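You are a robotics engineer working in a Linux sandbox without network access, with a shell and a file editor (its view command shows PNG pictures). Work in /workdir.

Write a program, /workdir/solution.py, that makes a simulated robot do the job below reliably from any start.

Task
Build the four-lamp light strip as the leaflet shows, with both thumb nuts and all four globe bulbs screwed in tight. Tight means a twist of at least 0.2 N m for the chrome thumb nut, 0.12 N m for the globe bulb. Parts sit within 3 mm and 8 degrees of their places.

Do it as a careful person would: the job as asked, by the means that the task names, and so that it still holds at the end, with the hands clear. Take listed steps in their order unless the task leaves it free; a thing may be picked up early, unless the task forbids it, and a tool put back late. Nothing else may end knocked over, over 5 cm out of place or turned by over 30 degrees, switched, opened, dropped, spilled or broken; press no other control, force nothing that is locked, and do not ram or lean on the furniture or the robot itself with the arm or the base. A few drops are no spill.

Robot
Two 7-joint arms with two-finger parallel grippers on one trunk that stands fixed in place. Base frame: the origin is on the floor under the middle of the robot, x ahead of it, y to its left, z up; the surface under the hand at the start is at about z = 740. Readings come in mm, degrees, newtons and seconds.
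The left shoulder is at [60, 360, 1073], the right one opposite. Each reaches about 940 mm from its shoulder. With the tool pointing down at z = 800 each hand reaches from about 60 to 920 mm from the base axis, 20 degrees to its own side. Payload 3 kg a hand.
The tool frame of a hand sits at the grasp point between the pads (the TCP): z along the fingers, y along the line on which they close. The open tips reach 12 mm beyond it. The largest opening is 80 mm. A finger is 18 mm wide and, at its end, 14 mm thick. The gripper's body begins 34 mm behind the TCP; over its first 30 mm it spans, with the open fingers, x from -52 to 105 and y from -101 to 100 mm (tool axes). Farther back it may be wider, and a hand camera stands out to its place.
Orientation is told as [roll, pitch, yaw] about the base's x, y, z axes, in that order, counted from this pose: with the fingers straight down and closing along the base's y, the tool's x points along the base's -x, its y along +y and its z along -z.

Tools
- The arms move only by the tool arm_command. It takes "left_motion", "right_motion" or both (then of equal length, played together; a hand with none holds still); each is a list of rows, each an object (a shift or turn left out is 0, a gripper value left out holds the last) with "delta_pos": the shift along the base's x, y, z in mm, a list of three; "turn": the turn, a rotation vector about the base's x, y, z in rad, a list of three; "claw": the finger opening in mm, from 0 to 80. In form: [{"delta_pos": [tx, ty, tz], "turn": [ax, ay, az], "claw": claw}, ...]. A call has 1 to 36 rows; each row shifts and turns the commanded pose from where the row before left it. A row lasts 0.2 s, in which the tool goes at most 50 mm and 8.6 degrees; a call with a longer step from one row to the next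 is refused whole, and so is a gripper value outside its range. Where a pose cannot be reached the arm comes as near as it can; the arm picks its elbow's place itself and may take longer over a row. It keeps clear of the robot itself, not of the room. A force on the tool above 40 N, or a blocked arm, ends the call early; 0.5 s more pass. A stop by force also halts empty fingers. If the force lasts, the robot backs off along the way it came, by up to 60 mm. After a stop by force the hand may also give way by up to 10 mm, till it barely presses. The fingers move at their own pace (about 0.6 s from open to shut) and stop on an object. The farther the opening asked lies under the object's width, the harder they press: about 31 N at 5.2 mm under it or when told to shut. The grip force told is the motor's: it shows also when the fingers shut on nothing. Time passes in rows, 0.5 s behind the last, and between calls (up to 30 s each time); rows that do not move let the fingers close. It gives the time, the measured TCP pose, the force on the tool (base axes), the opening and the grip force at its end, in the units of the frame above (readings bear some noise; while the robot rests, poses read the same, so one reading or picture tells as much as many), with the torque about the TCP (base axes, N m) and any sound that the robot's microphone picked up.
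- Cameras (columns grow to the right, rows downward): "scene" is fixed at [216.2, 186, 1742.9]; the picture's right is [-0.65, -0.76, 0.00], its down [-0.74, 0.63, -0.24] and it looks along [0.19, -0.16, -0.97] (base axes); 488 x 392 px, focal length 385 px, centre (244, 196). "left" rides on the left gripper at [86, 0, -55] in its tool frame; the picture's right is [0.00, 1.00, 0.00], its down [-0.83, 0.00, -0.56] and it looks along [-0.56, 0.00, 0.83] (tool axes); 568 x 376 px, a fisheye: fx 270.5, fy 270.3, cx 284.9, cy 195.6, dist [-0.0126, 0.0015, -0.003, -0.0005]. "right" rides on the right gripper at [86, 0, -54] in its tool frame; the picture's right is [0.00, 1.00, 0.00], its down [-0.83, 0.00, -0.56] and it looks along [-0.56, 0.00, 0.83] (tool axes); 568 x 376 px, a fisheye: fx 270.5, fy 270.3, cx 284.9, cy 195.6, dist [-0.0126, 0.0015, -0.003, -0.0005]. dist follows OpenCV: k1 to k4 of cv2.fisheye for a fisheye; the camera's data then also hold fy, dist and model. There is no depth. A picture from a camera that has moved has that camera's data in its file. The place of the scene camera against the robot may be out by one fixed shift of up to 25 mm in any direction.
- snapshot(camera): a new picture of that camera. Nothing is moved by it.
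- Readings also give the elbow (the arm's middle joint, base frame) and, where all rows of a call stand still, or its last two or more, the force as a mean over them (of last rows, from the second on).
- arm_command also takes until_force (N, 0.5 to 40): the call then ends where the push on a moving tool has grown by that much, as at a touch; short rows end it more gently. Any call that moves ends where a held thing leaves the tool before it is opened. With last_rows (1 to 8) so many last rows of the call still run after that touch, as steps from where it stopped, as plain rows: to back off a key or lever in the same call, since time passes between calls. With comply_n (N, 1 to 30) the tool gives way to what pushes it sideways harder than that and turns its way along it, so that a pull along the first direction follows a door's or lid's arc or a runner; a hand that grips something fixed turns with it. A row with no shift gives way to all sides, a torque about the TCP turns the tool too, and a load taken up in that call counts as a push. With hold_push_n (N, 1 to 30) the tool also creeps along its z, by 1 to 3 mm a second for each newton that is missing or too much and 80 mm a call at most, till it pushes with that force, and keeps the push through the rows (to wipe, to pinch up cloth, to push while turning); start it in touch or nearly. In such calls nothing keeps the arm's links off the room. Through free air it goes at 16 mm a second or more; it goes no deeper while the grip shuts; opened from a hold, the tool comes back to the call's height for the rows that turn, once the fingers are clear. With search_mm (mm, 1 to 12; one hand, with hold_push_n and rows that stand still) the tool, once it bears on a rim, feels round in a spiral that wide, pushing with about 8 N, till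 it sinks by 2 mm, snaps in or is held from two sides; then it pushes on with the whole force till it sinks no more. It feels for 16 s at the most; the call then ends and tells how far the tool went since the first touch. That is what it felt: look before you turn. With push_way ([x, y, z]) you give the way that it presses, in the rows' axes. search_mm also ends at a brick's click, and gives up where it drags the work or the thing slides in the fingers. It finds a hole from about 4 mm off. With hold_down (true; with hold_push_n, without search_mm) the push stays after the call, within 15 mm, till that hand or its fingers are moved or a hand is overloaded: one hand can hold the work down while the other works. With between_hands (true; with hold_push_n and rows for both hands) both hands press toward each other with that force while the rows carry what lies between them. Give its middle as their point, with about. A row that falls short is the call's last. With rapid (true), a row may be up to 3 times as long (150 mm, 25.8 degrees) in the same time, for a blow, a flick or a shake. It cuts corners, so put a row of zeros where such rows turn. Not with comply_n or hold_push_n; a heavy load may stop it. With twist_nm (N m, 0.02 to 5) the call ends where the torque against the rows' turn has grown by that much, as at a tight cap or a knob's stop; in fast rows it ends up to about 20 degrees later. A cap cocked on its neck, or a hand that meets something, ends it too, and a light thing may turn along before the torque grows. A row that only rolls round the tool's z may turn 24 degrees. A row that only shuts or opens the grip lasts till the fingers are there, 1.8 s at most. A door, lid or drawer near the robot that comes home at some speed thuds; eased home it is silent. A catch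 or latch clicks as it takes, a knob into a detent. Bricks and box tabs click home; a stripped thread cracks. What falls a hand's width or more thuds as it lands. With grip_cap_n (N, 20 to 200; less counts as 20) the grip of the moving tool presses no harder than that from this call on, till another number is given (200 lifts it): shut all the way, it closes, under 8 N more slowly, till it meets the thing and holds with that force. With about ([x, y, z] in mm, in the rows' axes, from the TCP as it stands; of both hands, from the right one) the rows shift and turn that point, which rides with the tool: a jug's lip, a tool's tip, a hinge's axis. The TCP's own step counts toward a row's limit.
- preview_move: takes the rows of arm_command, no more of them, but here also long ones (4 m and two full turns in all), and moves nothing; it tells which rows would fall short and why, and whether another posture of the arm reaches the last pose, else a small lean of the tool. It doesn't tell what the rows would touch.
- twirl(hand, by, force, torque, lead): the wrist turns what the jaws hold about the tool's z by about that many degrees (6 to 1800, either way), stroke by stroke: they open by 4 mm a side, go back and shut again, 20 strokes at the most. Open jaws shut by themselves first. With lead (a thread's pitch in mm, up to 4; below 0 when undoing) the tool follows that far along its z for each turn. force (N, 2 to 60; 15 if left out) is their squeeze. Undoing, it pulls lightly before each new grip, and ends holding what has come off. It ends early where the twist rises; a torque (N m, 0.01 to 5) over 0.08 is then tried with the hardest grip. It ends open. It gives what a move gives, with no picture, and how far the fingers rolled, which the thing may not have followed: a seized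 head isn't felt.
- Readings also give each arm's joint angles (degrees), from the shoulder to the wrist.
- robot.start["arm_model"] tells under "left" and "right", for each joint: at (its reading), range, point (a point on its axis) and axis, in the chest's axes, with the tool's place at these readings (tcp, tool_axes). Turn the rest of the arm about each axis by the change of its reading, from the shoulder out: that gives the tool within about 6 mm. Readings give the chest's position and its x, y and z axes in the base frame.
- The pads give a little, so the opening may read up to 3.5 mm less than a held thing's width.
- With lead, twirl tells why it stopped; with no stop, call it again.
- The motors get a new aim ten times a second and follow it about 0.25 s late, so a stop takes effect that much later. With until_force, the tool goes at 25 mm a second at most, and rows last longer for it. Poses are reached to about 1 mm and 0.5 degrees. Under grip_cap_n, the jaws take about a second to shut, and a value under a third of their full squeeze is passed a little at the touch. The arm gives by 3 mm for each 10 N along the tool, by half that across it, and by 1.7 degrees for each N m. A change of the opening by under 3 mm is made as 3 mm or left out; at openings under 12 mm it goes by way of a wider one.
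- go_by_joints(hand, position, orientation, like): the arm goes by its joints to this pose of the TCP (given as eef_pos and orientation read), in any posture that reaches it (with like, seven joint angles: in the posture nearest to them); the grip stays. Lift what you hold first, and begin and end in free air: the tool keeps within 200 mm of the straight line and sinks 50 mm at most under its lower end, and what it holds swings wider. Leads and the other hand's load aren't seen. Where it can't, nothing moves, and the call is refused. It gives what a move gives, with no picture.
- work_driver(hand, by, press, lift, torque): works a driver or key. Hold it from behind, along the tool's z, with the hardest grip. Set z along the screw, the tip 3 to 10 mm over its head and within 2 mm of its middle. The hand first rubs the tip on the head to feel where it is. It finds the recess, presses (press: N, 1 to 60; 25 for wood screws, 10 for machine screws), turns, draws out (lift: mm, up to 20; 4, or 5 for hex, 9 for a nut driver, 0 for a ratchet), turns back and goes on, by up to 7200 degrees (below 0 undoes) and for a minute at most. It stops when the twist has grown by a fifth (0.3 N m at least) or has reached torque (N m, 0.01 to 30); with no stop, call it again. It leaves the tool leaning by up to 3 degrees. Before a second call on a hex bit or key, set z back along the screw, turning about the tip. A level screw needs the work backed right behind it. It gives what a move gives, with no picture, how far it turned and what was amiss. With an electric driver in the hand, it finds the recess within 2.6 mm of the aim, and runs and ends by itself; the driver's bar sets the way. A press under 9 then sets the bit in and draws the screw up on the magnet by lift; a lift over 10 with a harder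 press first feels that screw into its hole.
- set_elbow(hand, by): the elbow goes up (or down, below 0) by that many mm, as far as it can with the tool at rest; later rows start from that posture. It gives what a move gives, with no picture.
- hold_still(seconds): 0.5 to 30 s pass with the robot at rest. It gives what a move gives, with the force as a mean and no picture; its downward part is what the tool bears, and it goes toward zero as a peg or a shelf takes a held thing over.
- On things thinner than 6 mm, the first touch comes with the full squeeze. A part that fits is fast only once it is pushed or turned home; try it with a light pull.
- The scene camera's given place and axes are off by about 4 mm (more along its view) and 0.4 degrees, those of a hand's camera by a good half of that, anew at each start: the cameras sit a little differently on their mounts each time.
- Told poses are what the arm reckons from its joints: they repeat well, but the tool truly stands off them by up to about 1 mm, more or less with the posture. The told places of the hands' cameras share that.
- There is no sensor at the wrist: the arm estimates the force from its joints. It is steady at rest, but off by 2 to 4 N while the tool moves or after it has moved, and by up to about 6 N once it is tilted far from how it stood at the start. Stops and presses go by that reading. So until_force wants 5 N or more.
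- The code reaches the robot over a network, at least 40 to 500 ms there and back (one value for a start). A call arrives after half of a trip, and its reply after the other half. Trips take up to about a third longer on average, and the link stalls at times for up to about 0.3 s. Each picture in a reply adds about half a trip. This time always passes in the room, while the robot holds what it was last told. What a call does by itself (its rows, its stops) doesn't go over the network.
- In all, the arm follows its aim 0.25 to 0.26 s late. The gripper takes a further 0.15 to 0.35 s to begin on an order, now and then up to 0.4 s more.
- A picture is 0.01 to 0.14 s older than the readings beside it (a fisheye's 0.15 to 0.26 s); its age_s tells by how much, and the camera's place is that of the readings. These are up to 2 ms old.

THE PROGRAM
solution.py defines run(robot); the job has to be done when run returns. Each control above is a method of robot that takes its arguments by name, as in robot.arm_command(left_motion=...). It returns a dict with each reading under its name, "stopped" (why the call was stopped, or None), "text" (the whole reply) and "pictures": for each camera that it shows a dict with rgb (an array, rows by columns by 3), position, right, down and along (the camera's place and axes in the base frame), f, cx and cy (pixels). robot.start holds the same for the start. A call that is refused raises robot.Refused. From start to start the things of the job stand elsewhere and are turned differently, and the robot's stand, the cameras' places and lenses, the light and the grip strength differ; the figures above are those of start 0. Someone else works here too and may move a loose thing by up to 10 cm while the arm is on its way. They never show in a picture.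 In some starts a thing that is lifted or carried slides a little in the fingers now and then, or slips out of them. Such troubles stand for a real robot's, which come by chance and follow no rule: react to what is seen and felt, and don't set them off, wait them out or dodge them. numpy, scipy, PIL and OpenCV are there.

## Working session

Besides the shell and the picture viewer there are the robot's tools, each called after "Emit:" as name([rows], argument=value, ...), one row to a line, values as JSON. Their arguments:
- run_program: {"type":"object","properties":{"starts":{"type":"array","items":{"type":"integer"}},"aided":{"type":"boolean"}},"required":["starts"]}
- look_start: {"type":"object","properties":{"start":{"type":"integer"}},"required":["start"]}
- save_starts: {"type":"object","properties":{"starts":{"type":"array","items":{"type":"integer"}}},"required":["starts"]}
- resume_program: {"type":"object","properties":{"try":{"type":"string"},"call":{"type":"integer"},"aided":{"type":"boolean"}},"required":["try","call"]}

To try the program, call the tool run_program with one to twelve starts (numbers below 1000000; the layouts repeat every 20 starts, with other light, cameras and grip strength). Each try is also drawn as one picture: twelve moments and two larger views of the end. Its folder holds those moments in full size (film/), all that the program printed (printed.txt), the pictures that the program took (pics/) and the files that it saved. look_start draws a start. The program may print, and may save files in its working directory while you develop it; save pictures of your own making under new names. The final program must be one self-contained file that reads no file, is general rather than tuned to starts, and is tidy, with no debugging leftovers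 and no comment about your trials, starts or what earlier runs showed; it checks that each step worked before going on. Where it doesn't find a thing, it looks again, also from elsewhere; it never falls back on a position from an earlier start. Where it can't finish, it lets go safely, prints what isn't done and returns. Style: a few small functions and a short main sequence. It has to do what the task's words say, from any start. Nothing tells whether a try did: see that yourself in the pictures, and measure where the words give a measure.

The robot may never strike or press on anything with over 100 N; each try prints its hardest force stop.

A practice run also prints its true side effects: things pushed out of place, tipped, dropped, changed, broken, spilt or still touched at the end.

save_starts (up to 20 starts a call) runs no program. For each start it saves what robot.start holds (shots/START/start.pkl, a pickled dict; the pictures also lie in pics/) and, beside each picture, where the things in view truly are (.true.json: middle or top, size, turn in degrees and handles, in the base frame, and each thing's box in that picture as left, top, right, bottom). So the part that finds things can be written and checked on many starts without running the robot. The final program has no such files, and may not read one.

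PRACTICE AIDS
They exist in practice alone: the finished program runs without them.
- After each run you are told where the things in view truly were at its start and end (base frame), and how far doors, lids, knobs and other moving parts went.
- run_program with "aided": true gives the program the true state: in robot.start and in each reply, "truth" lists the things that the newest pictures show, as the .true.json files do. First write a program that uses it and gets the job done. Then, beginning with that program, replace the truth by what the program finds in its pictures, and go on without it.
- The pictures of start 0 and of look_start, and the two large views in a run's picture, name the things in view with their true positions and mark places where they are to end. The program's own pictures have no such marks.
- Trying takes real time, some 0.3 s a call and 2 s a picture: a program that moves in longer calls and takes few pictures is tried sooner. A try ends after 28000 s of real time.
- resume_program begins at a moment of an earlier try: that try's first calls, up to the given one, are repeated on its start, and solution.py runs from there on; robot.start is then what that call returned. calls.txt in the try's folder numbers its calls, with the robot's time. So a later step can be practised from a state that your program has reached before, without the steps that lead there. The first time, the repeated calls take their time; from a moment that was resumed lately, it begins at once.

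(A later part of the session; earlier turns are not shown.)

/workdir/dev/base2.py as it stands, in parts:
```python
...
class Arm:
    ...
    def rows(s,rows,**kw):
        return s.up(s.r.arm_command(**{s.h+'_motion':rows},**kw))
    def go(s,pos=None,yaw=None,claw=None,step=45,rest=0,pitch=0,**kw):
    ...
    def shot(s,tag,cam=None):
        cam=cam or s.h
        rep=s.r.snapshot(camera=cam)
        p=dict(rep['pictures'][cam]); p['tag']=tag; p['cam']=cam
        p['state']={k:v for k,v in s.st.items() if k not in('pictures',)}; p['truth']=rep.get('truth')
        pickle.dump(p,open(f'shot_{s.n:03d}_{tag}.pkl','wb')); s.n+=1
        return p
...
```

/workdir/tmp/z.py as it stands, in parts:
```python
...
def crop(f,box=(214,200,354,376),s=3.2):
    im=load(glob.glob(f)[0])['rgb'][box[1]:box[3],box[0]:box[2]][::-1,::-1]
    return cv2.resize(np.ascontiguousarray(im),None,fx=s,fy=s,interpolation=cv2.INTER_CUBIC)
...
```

View /workdir/tmp/a.png

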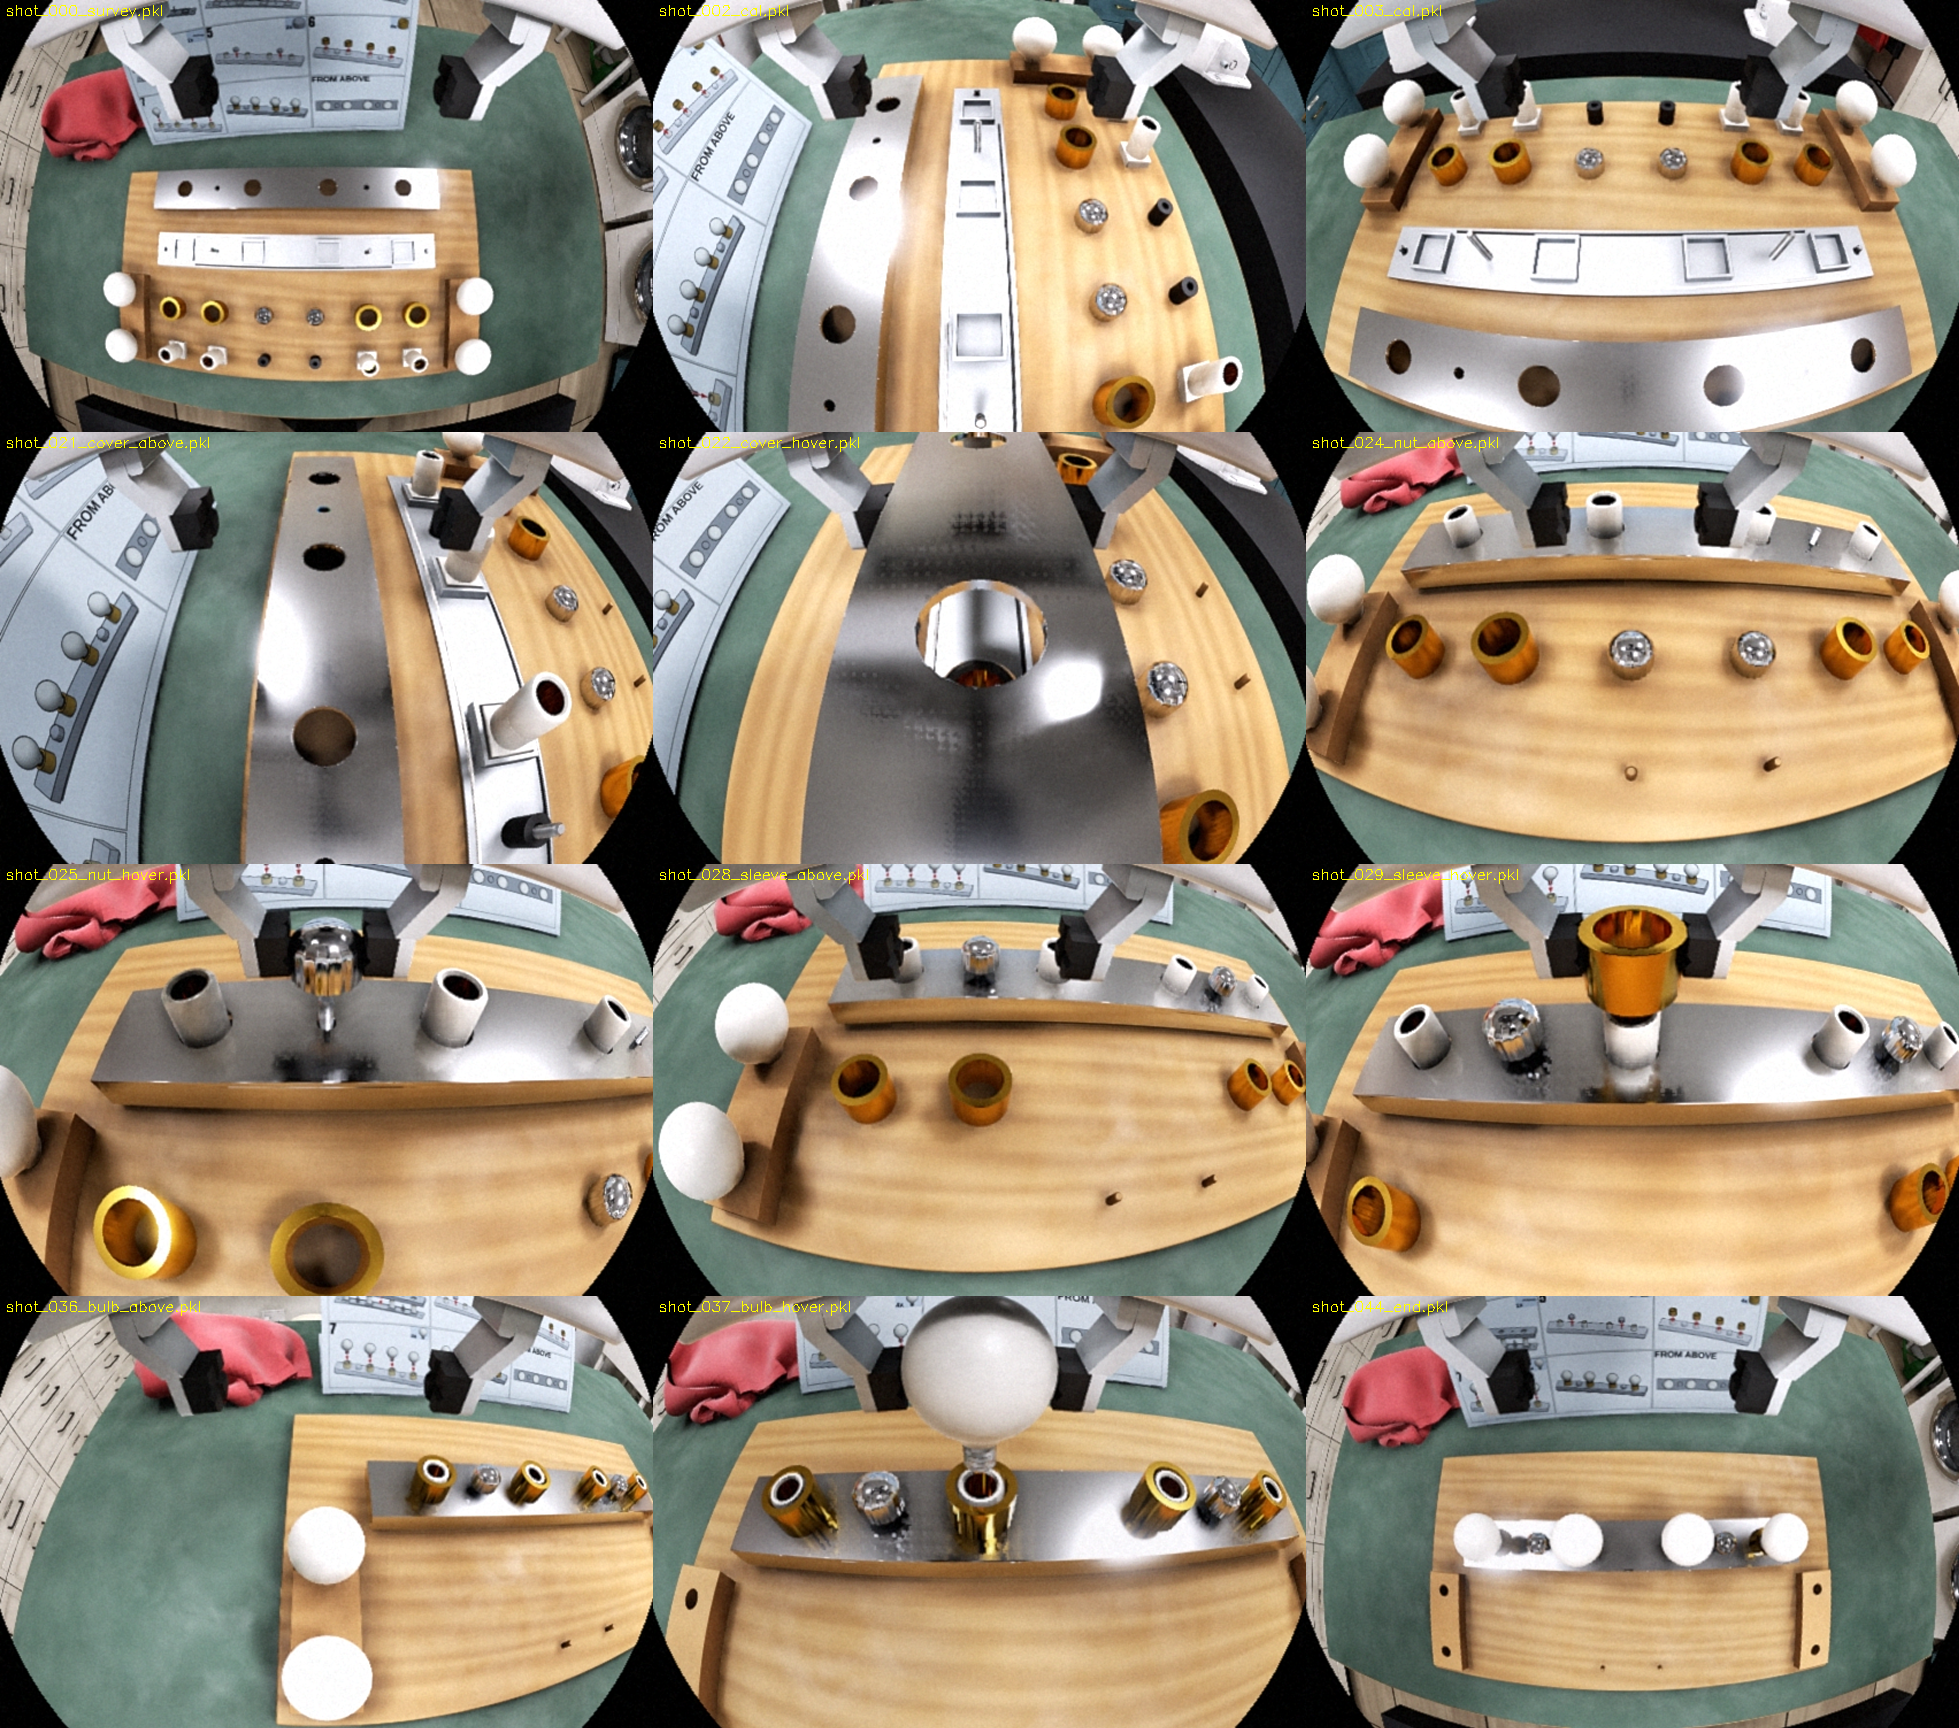

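```bash
mkdir -p /workdir/src; cd /workdir; cat > dev/v0.py <<'E'
# first version of the vision library (for measuring shapes)
import numpy as np, cv2, pickle, glob
from collections import namedtuple
from scipy.spatial.transform import Rotation
np.set_printoptions(precision=2,suppress=True,linewidth=160)
DOWN=np.diag([-1.,1.,-1.])
Solid=namedtuple('Solid','centre half round')
def box(hx,hy,z0,z1,x=0.,y=0.): return Solid(np.array([x,y,(z0+z1)/2]),np.array([hx,hy,(z1-z0)/2]),0)
def tube(r,z0,z1,x=0.): return box(r,r,z0,z1,x)._replace(round=2)
def ball(r,z0,z1): return box(r,r,z0,z1)._replace(round=3)
TURN=np.linspace(0,2*np.pi,25)
CIRCLE=np.c_[np.cos(TURN),np.sin(TURN),0*TURN]
SQUARE=np.array([[1,1,0],[-1,1,0],[-1,-1,0],[1,-1,0],[1,1,0.]])
UP=np.array([0,0,1.])
def ring(r,z,x=0.): return CIRCLE*r+[x,0,z]
def frame(hx,hy,z,x=0.): return SQUARE*[hx,hy,0]+[x,0,z]
def curves(s,eye):
    e=(eye-s.centre)/s.half
    if s.round==3:
        d=np.linalg.norm(e); R=Rotation.align_vectors([e],[UP])[0]
        out=[R.apply(CIRCLE*np.sqrt(1-1/d**2)+UP/d)]
    elif s.round==2:
        d=np.hypot(e[0],e[1]); out=[CIRCLE+UP,CIRCLE-UP]
        if d>1:
            for a in np.arctan2(e[1],e[0])+np.array([1,-1])*np.arccos(1/d):
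                out.append(np.array([[np.cos(a),np.sin(a),z] for z in(-1,1)]))
    else: out=[SQUARE+UP,SQUARE-UP]+[np.array([c-UP,c+UP]) for c in SQUARE[:4]]
    return [c*s.half+s.centre for c in out]
def beads(cs,step):
    P=[];T=[];K=[]
    for k,c in enumerate(cs):
        L=np.r_[0,np.cumsum(np.linalg.norm(np.diff(c,axis=0),axis=1))]
        n=max(1,int(L[-1]/step)); t=(np.arange(n)+.5)/n*L[-1]
        if len(c)==25:
            m=c[:-1].mean(0); a=t/L[-1]*2*np.pi; u=c[0]-m; v=c[6]-m
            P.append(m+np.cos(a)[:,None]*u+np.sin(a)[:,None]*v); T.append(-np.sin(a)[:,None]*u+np.cos(a)[:,None]*v)
        else:
            i=np.searchsorted(L,t)-1; d=c[i+1]-c[i]
            P.append(c[i]+d*((t-L[i])/(L[i+1]-L[i]))[:,None]); T.append(d)
        K.append(np.full(n,k))
    T=np.vstack(T)
    return np.vstack(P),T/np.linalg.norm(T,axis=1)[:,None],np.concatenate(K)
def blocks(s,P,eye,grow):
    h=s.half+grow; p=(P-s.centre)/h; d=(eye-P)/h+1e-12; k=s.round
    a,b=(-1-p[:,k:])/d[:,k:],(1-p[:,k:])/d[:,k:]
    t0=np.minimum(a,b).max(1,initial=0); t1=np.maximum(a,b).min(1,initial=1)
    if k:
        A=(d[:,:k]**2).sum(1); B=(p[:,:k]*d[:,:k]).sum(1); D=B*B-A*((p[:,:k]**2).sum(1)-1); r=np.sqrt(np.maximum(D,0))
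        t0=np.maximum(t0,(-B-r)/A); t1=np.minimum(t1,(-B+r)/A)
    return t0<t1
class View:
    def __init__(s,p):
        s.p=p; s.rgb=cv2.GaussianBlur(p['rgb'].astype(np.float32),(0,0),.7)
        s.eye=np.array(p['position'],float); A=np.array([p['right'],p['down'],p['along']]); u,_,v=np.linalg.svd(A); s.axes=u@v
        s.eye0=s.eye.copy(); s.axes0=s.axes.copy()
        st=p['state']; s.tcp=np.array(st['left_eef_pos']); s.R=Rotation.from_euler('xyz',st['left_orientation'],degrees=True).as_matrix()@DOWN; s.op=st['left_opening']
    def project(s,X):
        p=s.p; c=(X-s.eye)@s.axes.T
        r=np.hypot(c[...,0],c[...,1])+1e-9; th=np.arctan2(r,c[...,2])
        k=th*np.polyval([*p['dist'][::-1],1],th*th)/r
        return c[...,:2]*k[...,None]*[p['f'],p['fy']]+[p['cx'],p['cy']]
def hand(op):
    o=op/2
    return [box(25,101,-120,-33)]+[b for g in(1,-1) for b in(box(10,8,-9,12,0,g*(o+7)),box(11,12,-22,-5,0,g*(o+16)),box(12,14,-35,-18,0,g*(o+22)))]
D=dict(lh_b=13,lh_bh=8,lh_r=11.5,lh_h=46,lh_i=8, sp_r=8,sp_h=20,sp_i=3.6, n_r=12.5,n_h=12,n_d=10.5,n_z0=5,n_z1=19, sl_r=17,sl_h=23.5,sl_i=12.5,
 b_r=25,b_z=50,b_s=7, c_l=210,c_w=29,c_h=21,c_r=12.5,c_s=4, p_l=205,p_w=25,p_h=4,p_o=17,p_i=14,p_z=11,p_s=3,p_sz=40,pitch=105)
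def shapes(D=D):
    g=type('G',(),D); PO=g.pitch*np.array([-1.5,-.5,.5,1.5]); ST=[-g.pitch,g.pitch]
    return dict(
     lampholder=([box(g.lh_b,g.lh_b,0,g.lh_bh),tube(g.lh_r,g.lh_bh,g.lh_h)],[ring(g.lh_i,g.lh_h)]),
     spacer=([tube(g.sp_r,0,g.sp_h)],[ring(g.sp_i,g.sp_h)]),
     nut=([tube(g.n_r,0,g.n_h),ball(g.n_d,g.n_z0,g.n_z1)],[]),
     sleeve=([tube(g.sl_r,0,g.sl_h)],[ring(g.sl_i,g.sl_h)]),
     bulb=([ball(g.b_r,g.b_z-g.b_r,g.b_z+g.b_r)],[]),
     cover=([box(g.c_l,g.c_w,0,g.c_h)],[ring(g.c_r,g.c_h,x) for x in PO]+[ring(g.c_s,g.c_h,x) for x in ST]),
     pan=([box(g.p_l,g.p_w,0,g.p_h)]+[box(g.p_o,g.p_o,g.p_h,g.p_z,x) for x in PO]+[tube(g.p_s,g.p_h,g.p_sz,x) for x in ST],[frame(g.p_i,g.p_i,g.p_z,x) for x in PO]))
SH=shapes()
class Thing:
    def __init__(s,kind,pos,yaw=90): s.kind=kind; s.pos=np.array(pos,float); s.R=Rotation.from_euler('z',yaw,degrees=True).as_matrix()
    def local(s,X): return (X-s.pos)@s.R
def outline(v,t,others=(),step=2.,SH=SH):
    so,marks=SH[t.kind]; eye=t.local(v.eye)
    P,T,K=beads([c for s in so for c in curves(s,eye)]+marks,step)
    ok=~np.any([blocks(s,P,eye,-.15) for s in so],0)
    X=P@t.R.T+t.pos; T=T@t.R.T
    for o in others:
        if o is not t: ok&=~np.any([blocks(s,o.local(X),o.local(v.eye),.7) for s in SH[o.kind][0]],0)|(o.kind=='pan')
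    ok&=~np.any([blocks(s,(X-v.tcp)@v.R,(v.eye-v.tcp)@v.R,1.) for s in hand(v.op)],0)
    uv=v.project(X); ok&=(np.hypot(*(uv-[v.p['cx'],v.p['cy']]).T)<275)&(uv>5).all(1)&(uv<[562,370]).all(1)
    d=v.project(X+T*.1)-uv; n=np.c_[-d[:,1],d[:,0]]; n/=np.linalg.norm(n,axis=1)[:,None]+1e-12
    return X[ok],uv[ok],n[ok],K[ok],ok
def measure(v,uv,n,sig):
    s=np.arange(-3*sig-1,3*sig+1.01,.5)
    q=(uv[:,None]+n[:,None]*s[:,None]).astype(np.float32)
    c=cv2.remap(v.rgb,q[...,0],q[...,1],cv2.INTER_CUBIC,borderMode=cv2.BORDER_REPLICATE)
    g=np.linalg.norm(c[:,2:]-c[:,:-2],axis=2); s=s[1:-1]
    a,b,c=g[:,:-2],g[:,1:-1],g[:,2:]; pk=(b>a)&(b>=c)
    at=s[1:-1]+.25*(a-c)/np.minimum(a-2*b+c,-1e-6)*pk
    st=pk*b*b/(b*b+15**2)
    w=st*np.exp(-.5*(at/sig)**2); i=w.argmax(1); r=np.arange(len(uv))
    return at[r,i],w[r,i]
def terms(v,t,others,sig,step=2.):
    X,uv,n,K,_=outline(v,t,others,step)
    if len(X)==0: return np.zeros((0,6)),np.zeros(0),np.zeros(0),K
    d,w=measure(v,uv,n,sig)
    g=np.stack([((v.project(X+e*.01)-uv)*n).sum(1)/.01 for e in np.eye(3)],1)
    return np.c_[g,np.cross(X-t.pos,g)],d,w,K
def layout():
    T=[Thing('lampholder',(333,y,752)) for y in(220,155,-55,-120)]+[Thing('spacer',(333,y,752)) for y in(85,15)]+[Thing('nut',(397,y,752)) for y in(85,15)]
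    T+=[Thing('sleeve',(397,y,752)) for y in(222,155,-55,-122)]+[Thing('bulb',(x,y,752)) for x in(335,419) for y in(295,-195)]
    return T+[Thing('cover',(573,50,752)),Thing('pan',(485,50,752))]
def fit_cam(v,things,sigs=(4,4,3,2,2,1.5,1,1,1),use=None):
    for sig in sigs:
        H=np.eye(6)*1e-3;b=np.zeros(6)
        for t in use or things:
            J,d,w,_=terms(v,t,things,sig,4. if t.kind in('pan','cover') else 2.)
            J=np.c_[J[:,:3],J[:,3:]+np.cross(t.pos-v.eye,J[:,:3])]
            H+=J.T@(J*w[:,None]); b+=J.T@(w*d)
        x=np.linalg.solve(H,b); v.eye=v.eye-x[:3]; v.axes=v.axes@Rotation.from_rotvec(x[3:]).as_matrix()
    return v.axes0@(v.eye-v.eye0),np.degrees(Rotation.from_matrix(v.axes0@v.axes.T).as_rotvec())
def load(f): return View(pickle.load(open(f,'rb')))
def draw(v,things,sc=3,crop=None):
    im=cv2.resize(v.p['rgb'],None,fx=sc,fy=sc,interpolation=cv2.INTER_CUBIC)
    for t in things:
        for u in outline(v,t,things,1.5)[1]: cv2.circle(im,tuple(np.round(((u+.5)*sc-.5)*16).astype(int)),14,(0,255,0) if t.kind!='pan' else(255,0,0),-1,cv2.LINE_AA,4)
    if crop is not None:
        u=(v.project(np.array(crop[0],float))*sc).astype(int); im=cv2.getRectSubPix(im,crop[1],(int(u[0]),int(u[1])))
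    return np.ascontiguousarray(im[::-1,::-1,::-1])
E
cat > dev/t1.py <<'E'
import sys,time; sys.path.insert(0,'dev')
from v0 import *
T=layout(); out=[]
for f in sorted(glob.glob('runs/010_start8/shot_00[0-7]*.pkl')):
    v=load(f); t0=time.time(); print(f,*fit_cam(v,T),time.time()-t0); out.append(draw(v,T))
cv2.imwrite('tmp/a.png',np.vstack([out[1],out[7]]))
E
python3 dev/t1.py
```

```text
runs/010_start8/shot_000_survey.pkl [ 0.62  1.01 -3.14] [-0.19  0.14  0.21] 0.5296542644500732
runs/010_start8/shot_001_cal.pkl [-0.67  3.56 -2.5 ] [ 0.04 -0.    0.13] 0.47487807273864746
runs/010_start8/shot_002_cal.pkl [-0.21  2.83 -2.45] [ 0.19 -0.06  0.28] 0.5134501457214355
runs/010_start8/shot_003_cal.pkl [ 0.44  4.27 -2.16] [ 0.21 -0.12  0.32] 0.5069272518157959
runs/010_start8/shot_004_cal.pkl [-0.04  2.9  -2.22] [0.18 0.08 0.01] 0.48185253143310547
runs/010_start8/shot_005_cal.pkl [ 0.52  2.03 -2.69] [ 0.12 -0.06  0.27] 0.543445348739624
runs/010_start8/shot_006_cal.pkl [-0.83  3.09 -2.4 ] [0.11 0.04 0.16] 0.5161912441253662
runs/010_start8/shot_007_lampholder_above.pkl [ 0.52  2.08 -1.65] [-0.04 -0.23  0.02] 0.514554500579834
```

View /workdir/tmp/a.png

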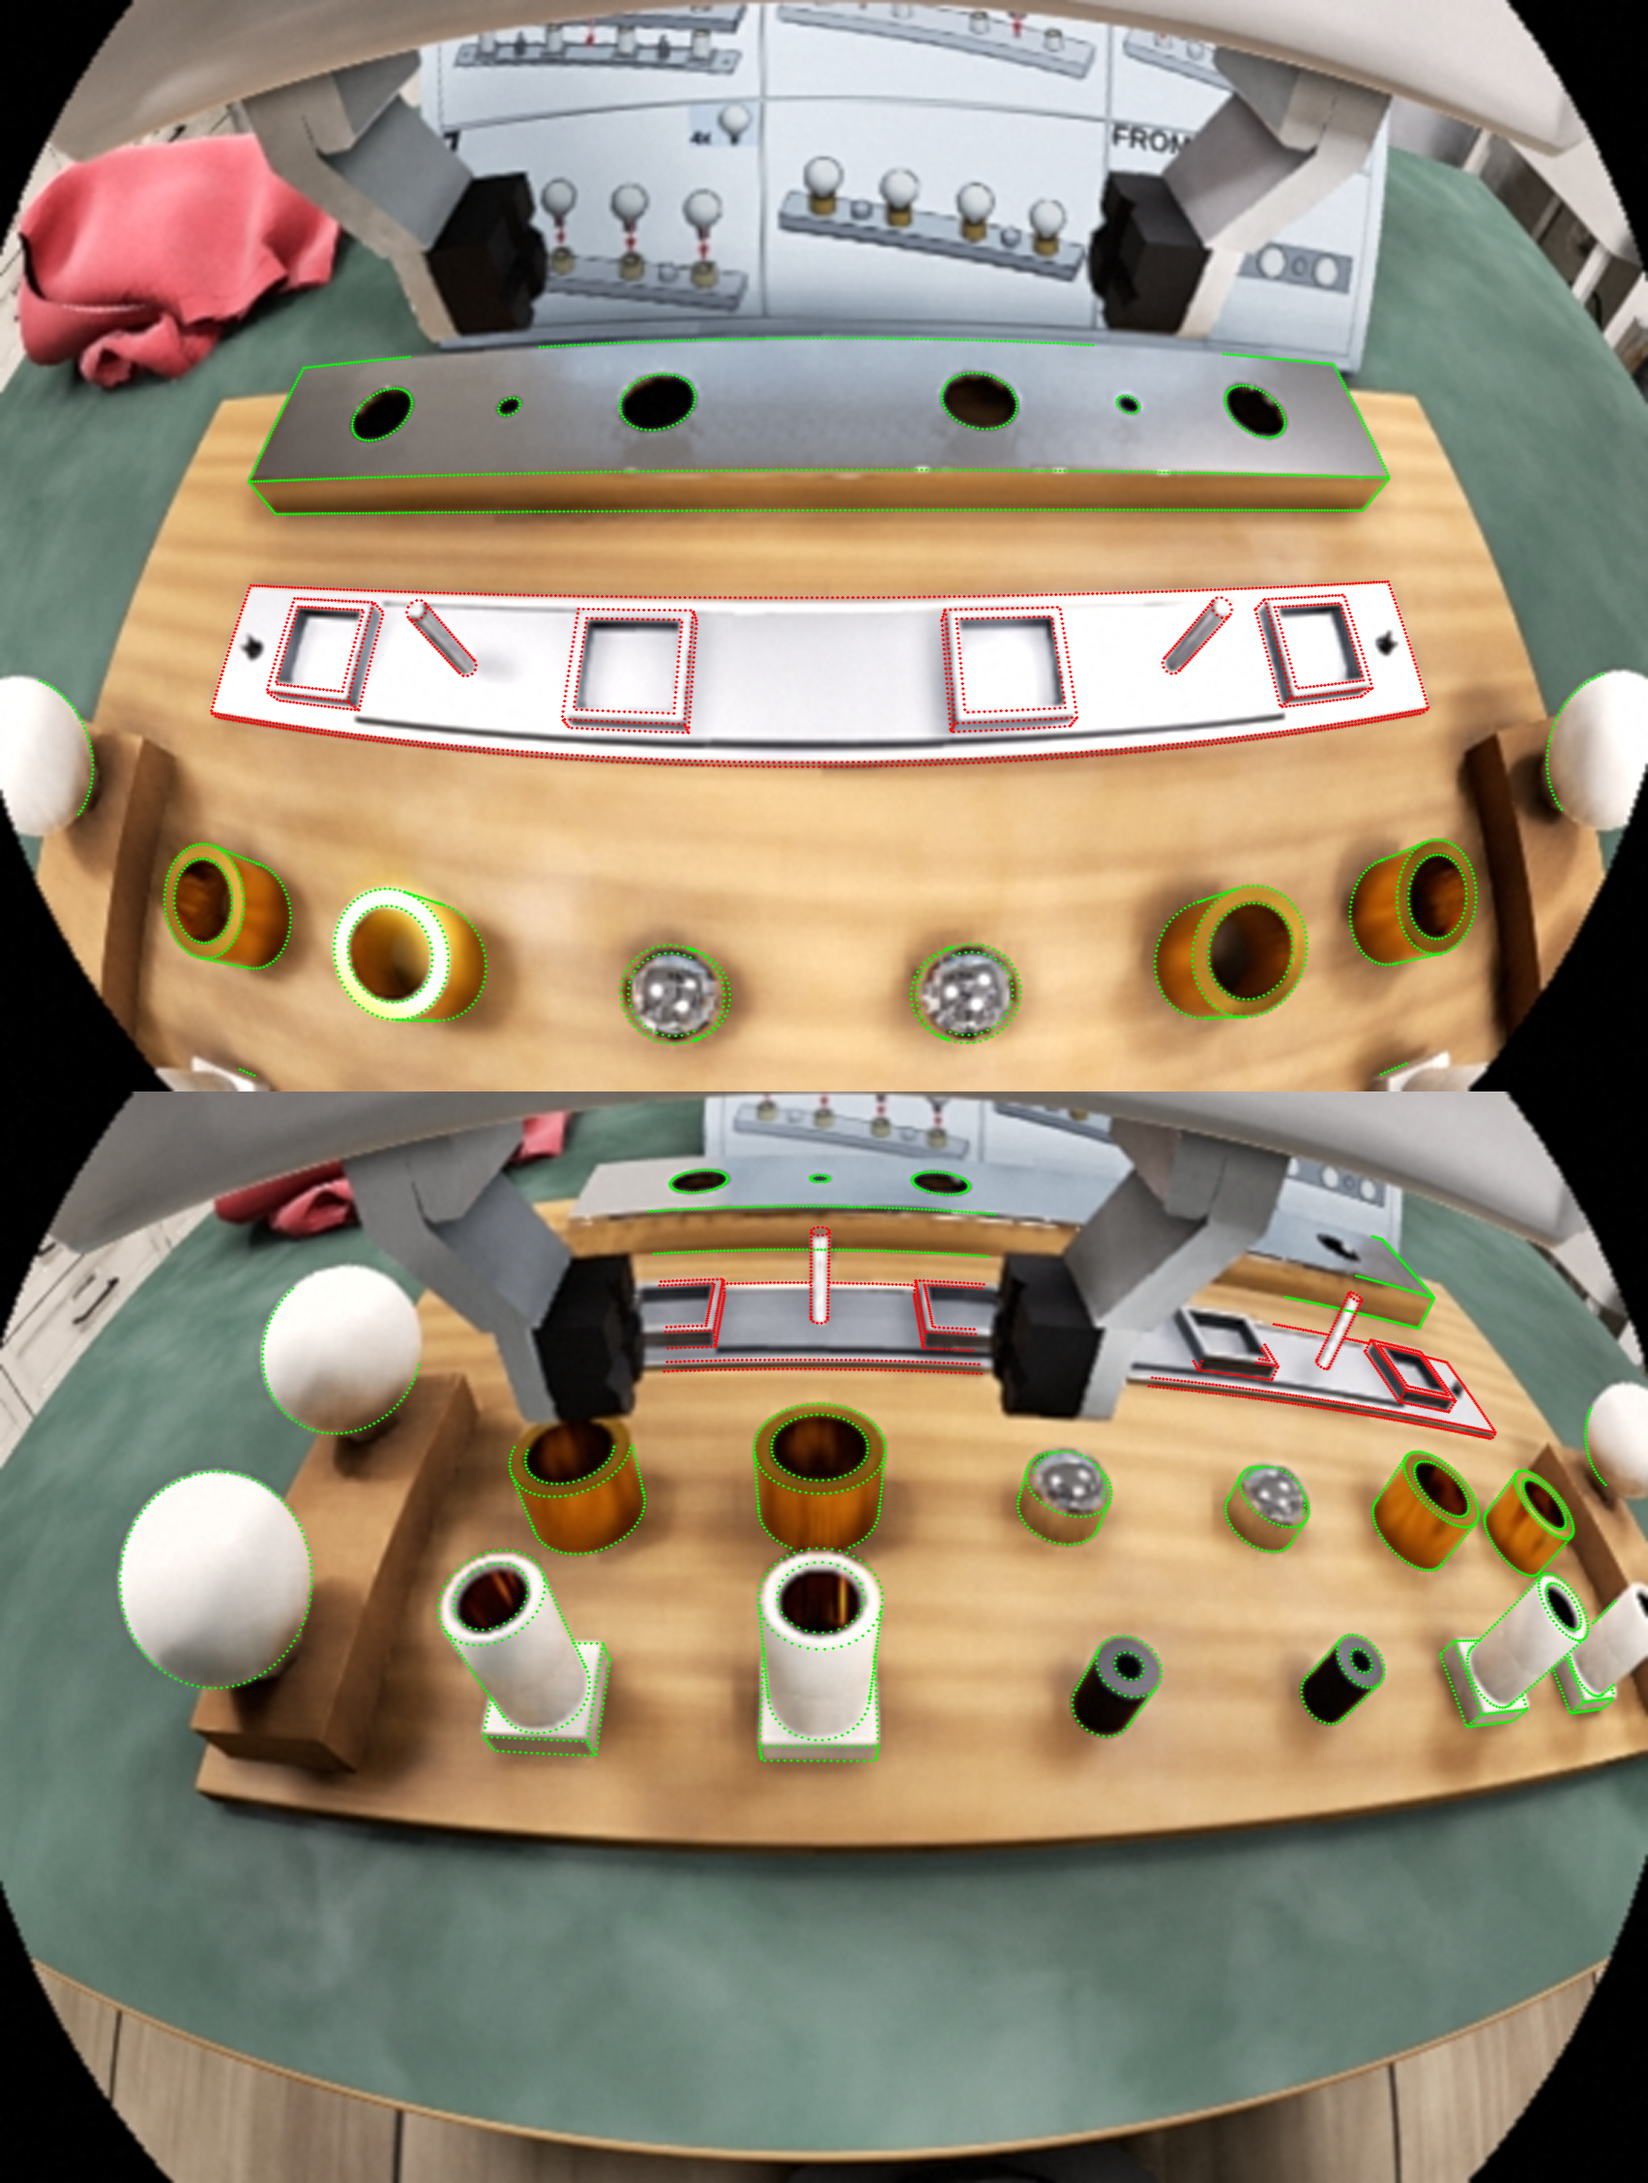

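```bash
cd /workdir; cat > dev/t2.py <<'E'
import sys,time; sys.path.insert(0,'dev')
import v0
from v0 import *
T=layout()
fs=[f for r in ('009_start1','009_start2','009_start3','010_start7','010_start8','010_start9','010_start10','010_start11') for f in sorted(glob.glob(f'runs/{r}/shot_00[1-7]*.pkl'))]
V=[load(f) for f in fs]
for v in V: fit_cam(v,T,(4,3,2,1.5,1))
pre=dict(lampholder='lh_',spacer='sp_',nut='n_',sleeve='sl_',bulb='b_',cover='c_',pan='p_')
keys=[k for k in D if k!='pitch']
for it,sig in enumerate((2,1.5,1,1,1)):
    H=np.eye(len(keys))*1.;b=np.zeros(len(keys))
    SP={k:shapes({**D,k:D[k]+1e-4}) for k in keys}
    for v in V:
        for t in T:
            st=4. if t.kind in('pan','cover') else 2.
            X,uv,n,K,ok=outline(v,t,T,st)
            if not len(X): continue
            d,w=measure(v,uv,n,sig); J=np.zeros((len(X),len(keys)))
            for i,k in enumerate(keys):
                if not k.startswith(pre[t.kind]): continue
                so,m=SP[k][t.kind]; P=beads([c for s in so for c in curves(s,t.local(v.eye))]+m,st)[0]
                if len(P)==len(ok): J[:,i]=np.clip(((v.project(P[ok]@t.R.T+t.pos)-uv)*n).sum(1)/1e-4,-9,9)
            H+=J.T@(J*w[:,None]); b+=J.T@(w*d)
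    x=np.linalg.solve(H,b)
    for k,dx in zip(keys,x): D[k]+=dx*1.3
    SH.update(shapes(D))
    print({k:round(float(D[k]),2) for k in keys},flush=True)
    for v in V: fit_cam(v,T,(1,))
E
time python3 dev/t2.py
python3 - <<'E'
import sys; sys.path.insert(0,'/workdir/dev')
import pickle,cv2,numpy as np,glob
def cr(f,u,w,h,sc):
    im=pickle.load(open(f,'rb'))['rgb'][::-1,::-1,::-1]
    return cv2.resize(np.ascontiguousarray(im[u[1]:u[1]+h,u[0]:u[0]+w]),None,fx=sc,fy=sc,interpolation=cv2.INTER_CUBIC)
g=lambda s:sorted(glob.glob('/workdir/runs/'+s))
a=cr(g('010_start8/*lampholder_hover*')[0],(40,30),330,200,5)
b=np.hstack([cr(g('010_start11/*nut_hover*')[0],(229,30),110,150,5),cr(g('010_start11/*sleeve_hover*')[0],(130,80),110,150,5),cr(g('010_start11/*bulb_hover*')[0],(229,80),110,150,5)])
cv2.imwrite('/workdir/tmp/a.png',np.vstack([a,b]))
E
```

```text
{'lh_b': 12.64, 'lh_bh': 8.0, 'lh_r': 11.2, 'lh_h': 45.47, 'lh_i': 7.84, 'sp_r': 7.8, 'sp_h': 19.46, 'sp_i': 3.17, 'n_r': 12.01, 'n_h': 13.03, 'n_d': 9.91, 'n_z0': 5.31, 'n_z1': 20.39, 'sl_r': 16.88, 'sl_h': 23.31, 'sl_i': 12.23, 'b_r': 25.21, 'b_z': 49.96, 'b_s': 7.0, 'c_l': 209.94, 'c_w': 29.18, 'c_h': 21.09, 'c_r': 12.16, 'c_s': 3.39, 'p_l': 204.99, 'p_w': 24.72, 'p_h': 4.0, 'p_o': 16.27, 'p_i': 14.35, 'p_z': 10.33, 'p_s': 2.69, 'p_sz': 39.92}
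{'lh_b': 12.77, 'lh_bh': 8.92, 'lh_r': 11.26, 'lh_h': 45.12, 'lh_i': 7.6, 'sp_r': 7.85, 'sp_h': 19.54, 'sp_i': 3.24, 'n_r': 11.96, 'n_h': 13.33, 'n_d': 9.73, 'n_z0': 3.92, 'n_z1': 21.43, 'sl_r': 16.92, 'sl_h': 23.36, 'sl_i': 12.29, 'b_r': 25.18, 'b_z': 49.91, 'b_s': 7.0, 'c_l': 209.99, 'c_w': 29.14, 'c_h': 21.13, 'c_r': 12.24, 'c_s': 3.54, 'p_l': 205.51, 'p_w': 24.73, 'p_h': 3.56, 'p_o': 15.87, 'p_i': 14.61, 'p_z': 9.79, 'p_s': 2.7, 'p_sz': 39.91}
{'lh_b': 12.87, 'lh_bh': 9.24, 'lh_r': 11.28, 'lh_h': 44.95, 'lh_i': 7.47, 'sp_r': 7.82, 'sp_h': 19.61, 'sp_i': 3.22, 'n_r': 11.98, 'n_h': 13.38, 'n_d': 9.73, 'n_z0': 3.23, 'n_z1': 21.62, 'sl_r': 16.92, 'sl_h': 23.38, 'sl_i': 12.27, 'b_r': 25.2, 'b_z': 49.94, 'b_s': 7.0, 'c_l': 209.98, 'c_w': 29.15, 'c_h': 21.14, 'c_r': 12.25, 'c_s': 3.52, 'p_l': 205.56, 'p_w': 24.77, 'p_h': 3.54, 'p_o': 15.69, 'p_i': 14.78, 'p_z': 9.6, 'p_s': 2.73, 'p_sz': 39.91}
{'lh_b': 12.88, 'lh_bh': 9.27, 'lh_r': 11.3, 'lh_h': 44.93, 'lh_i': 7.47, 'sp_r': 7.82, 'sp_h': 19.65, 'sp_i': 3.23, 'n_r': 11.98, 'n_h': 13.4, 'n_d': 9.75, 'n_z0': 2.58, 'n_z1': 21.73, 'sl_r': 16.91, 'sl_h': 23.4, 'sl_i': 12.27, 'b_r': 25.2, 'b_z': 49.96, 'b_s': 7.0, 'c_l': 209.99, 'c_w': 29.15, 'c_h': 21.14, 'c_r': 12.24, 'c_s': 3.52, 'p_l': 205.6, 'p_w': 24.78, 'p_h': 3.52, 'p_o': 15.52, 'p_i': 14.91, 'p_z': 9.47, 'p_s': 2.73, 'p_sz': 39.9}
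{'lh_b': 12.88, 'lh_bh': 9.29, 'lh_r': 11.3, 'lh_h': 44.94, 'lh_i': 7.46, 'sp_r': 7.82, 'sp_h': 19.68, 'sp_i': 3.23, 'n_r': 11.98, 'n_h': 13.44, 'n_d': 9.8, 'n_z0': 2.0, 'n_z1': 21.76, 'sl_r': 16.91, 'sl_h': 23.41, 'sl_i': 12.27, 'b_r': 25.2, 'b_z': 49.97, 'b_s': 7.0, 'c_l': 209.99, 'c_w': 29.15, 'c_h': 21.14, 'c_r': 12.24, 'c_s': 3.53, 'p_l': 205.63, 'p_w': 24.79, 'p_h': 3.49, 'p_o': 15.39, 'p_i': 15.01, 'p_z': 9.4, 'p_s': 2.73, 'p_sz': 39.88}
real	0m56.043s
user	0m54.828s
sys	0m0.355s
```

View /workdir/tmp/a.png

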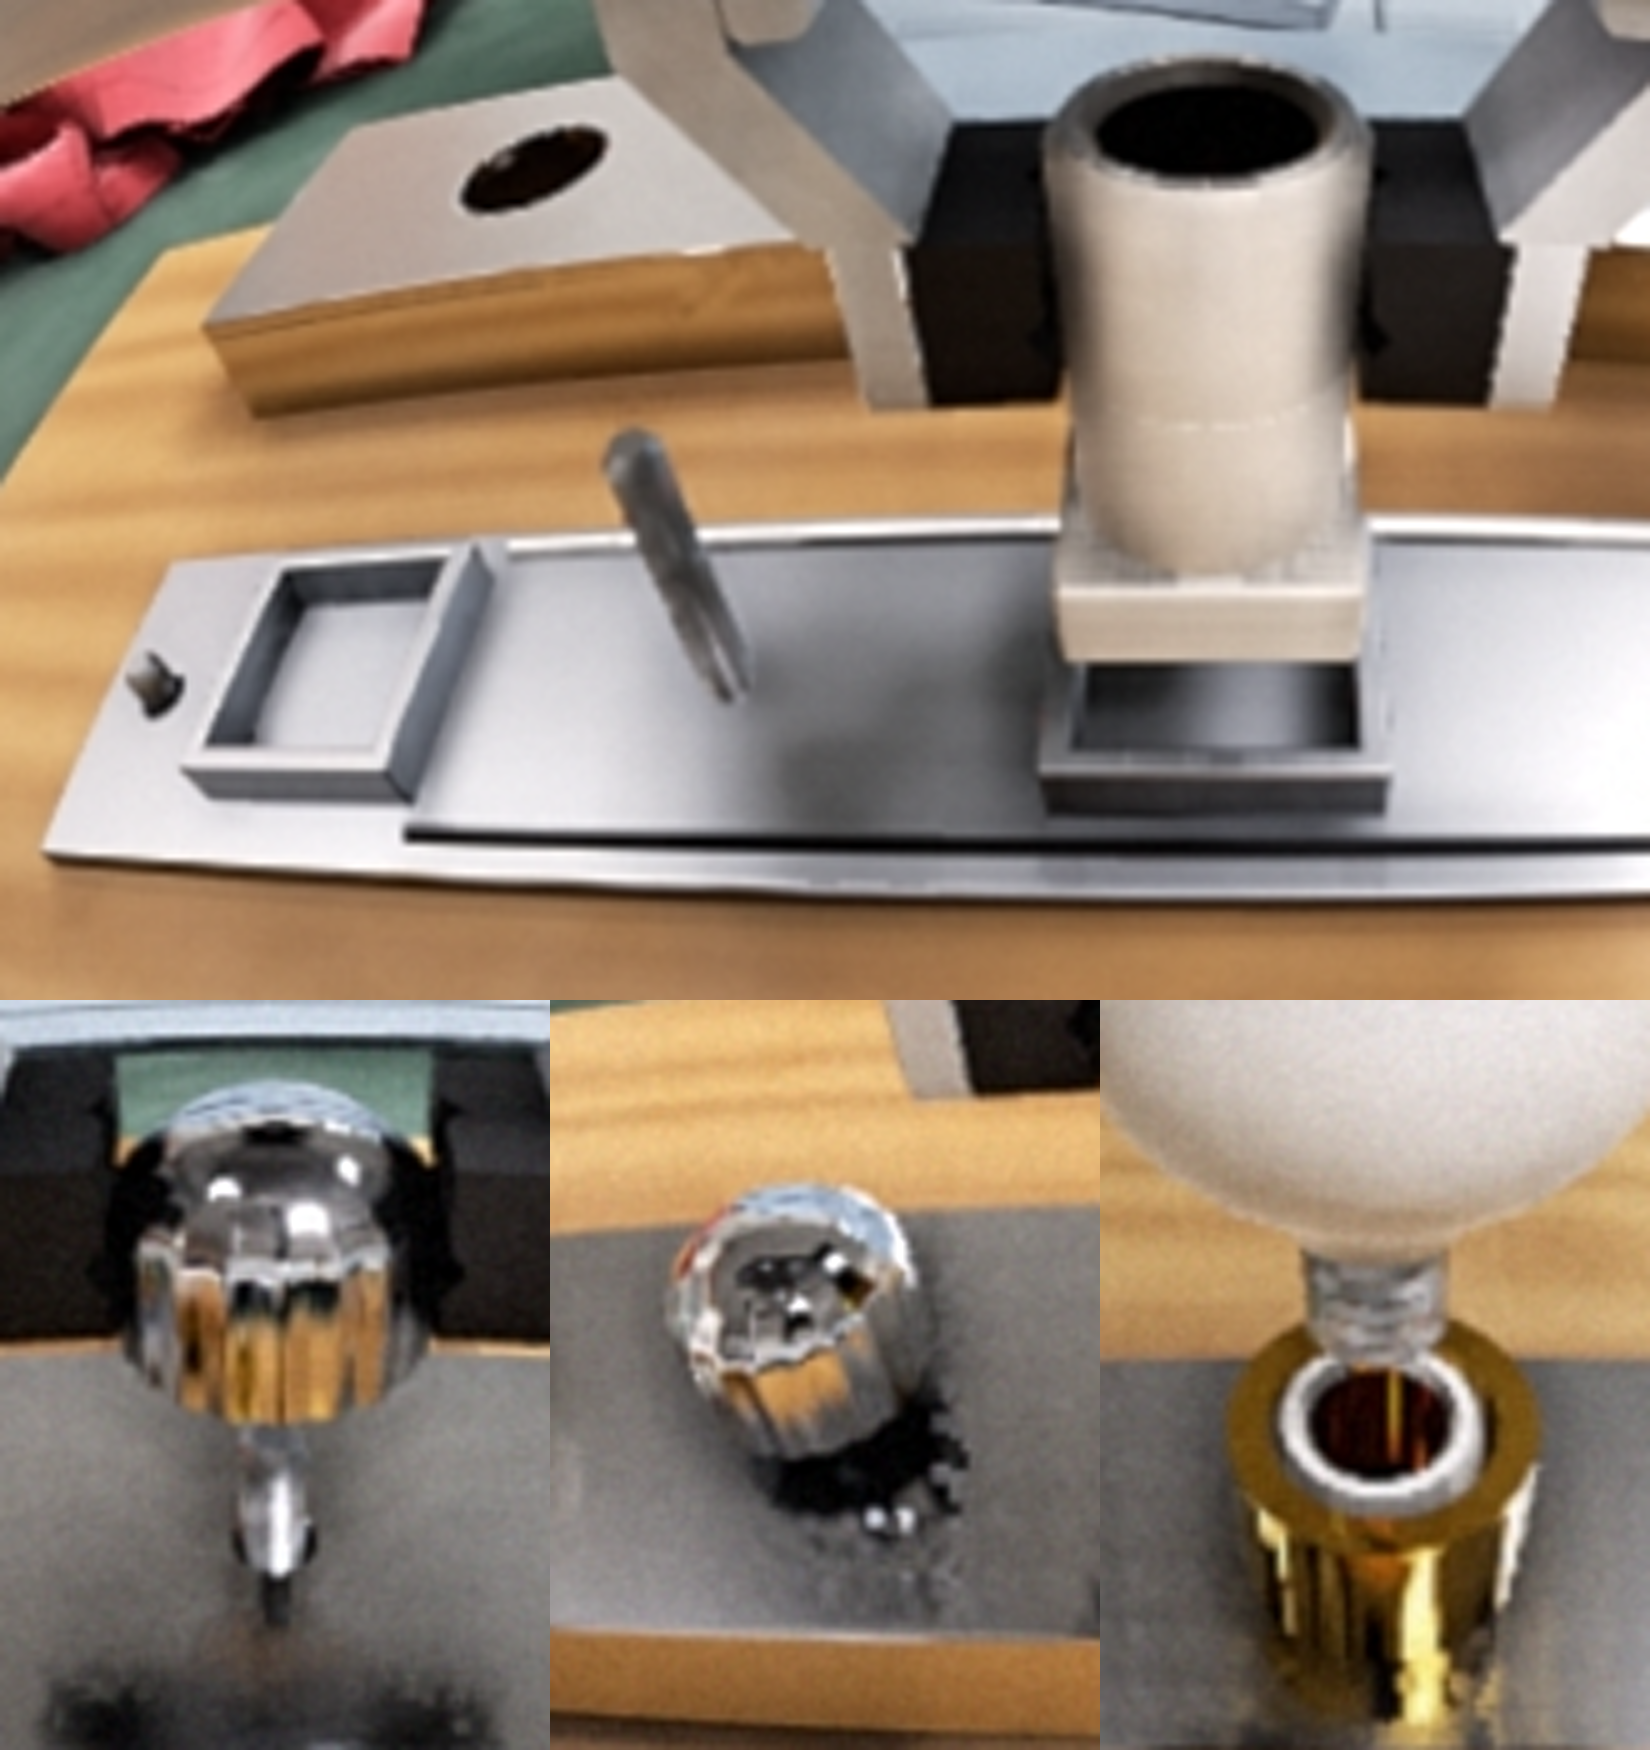

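```bash
cd /workdir; cat > dev/e9.py <<'E'
def run(robot):
    A=Arm(robot,'left'); B=Arm(robot,'right')
    B.go([400,-420,1050],0)
    P=[([520,0,1100],0,22),([480,200,980],0,15),([480,-100,980],0,15),([485,50,900],0,0),([485,50,900],-90,0),([485,50,900],-180,0),([485,50,900],60,0),([500,50,900],0,25),([400,50,880],0,-15),
       ([333,155,860],0,0),([333,155,830],0,0),([333,155,788],0,0),([333,155,860],0,0),([485,102,860],0,0),([485,102,815],0,0),([485,207,815],0,0),([485,-107,815],0,0),([485,-107,815],-90,0),([485,155,815],-90,0),([485,50,815],-90,0),([573,50,815],-90,0),([573,50,860],-90,0),([333,-55,860],-90,0),([333,-55,860],0,0),([397,15,830],0,0),([397,15,800],0,0),([397,15,900],0,0)]
    for i,(pos,yaw,pitch) in enumerate(P):
        A.go(pos,yaw,pitch=pitch,claw=50 if i>8 else 80)
        if i in(3,4,9,14): A.shot('quick')
        A.rows([{}]*3); A.shot('rest')
        if i in(3,4,9,14): A.rows([{}]*5); A.shot('long')
E
sed -i "s/p\['state'\]={k:v for k,v in s.st.items() if k not in('pictures',)}/p['state']={k:v for k,v in {**s.st,**rep}.items() if k not in('pictures',)}; p['keys']=list(rep)/" dev/base2.py; cat dev/base2.py dev/e9.py > solution.py
```

```text
(no output)
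```

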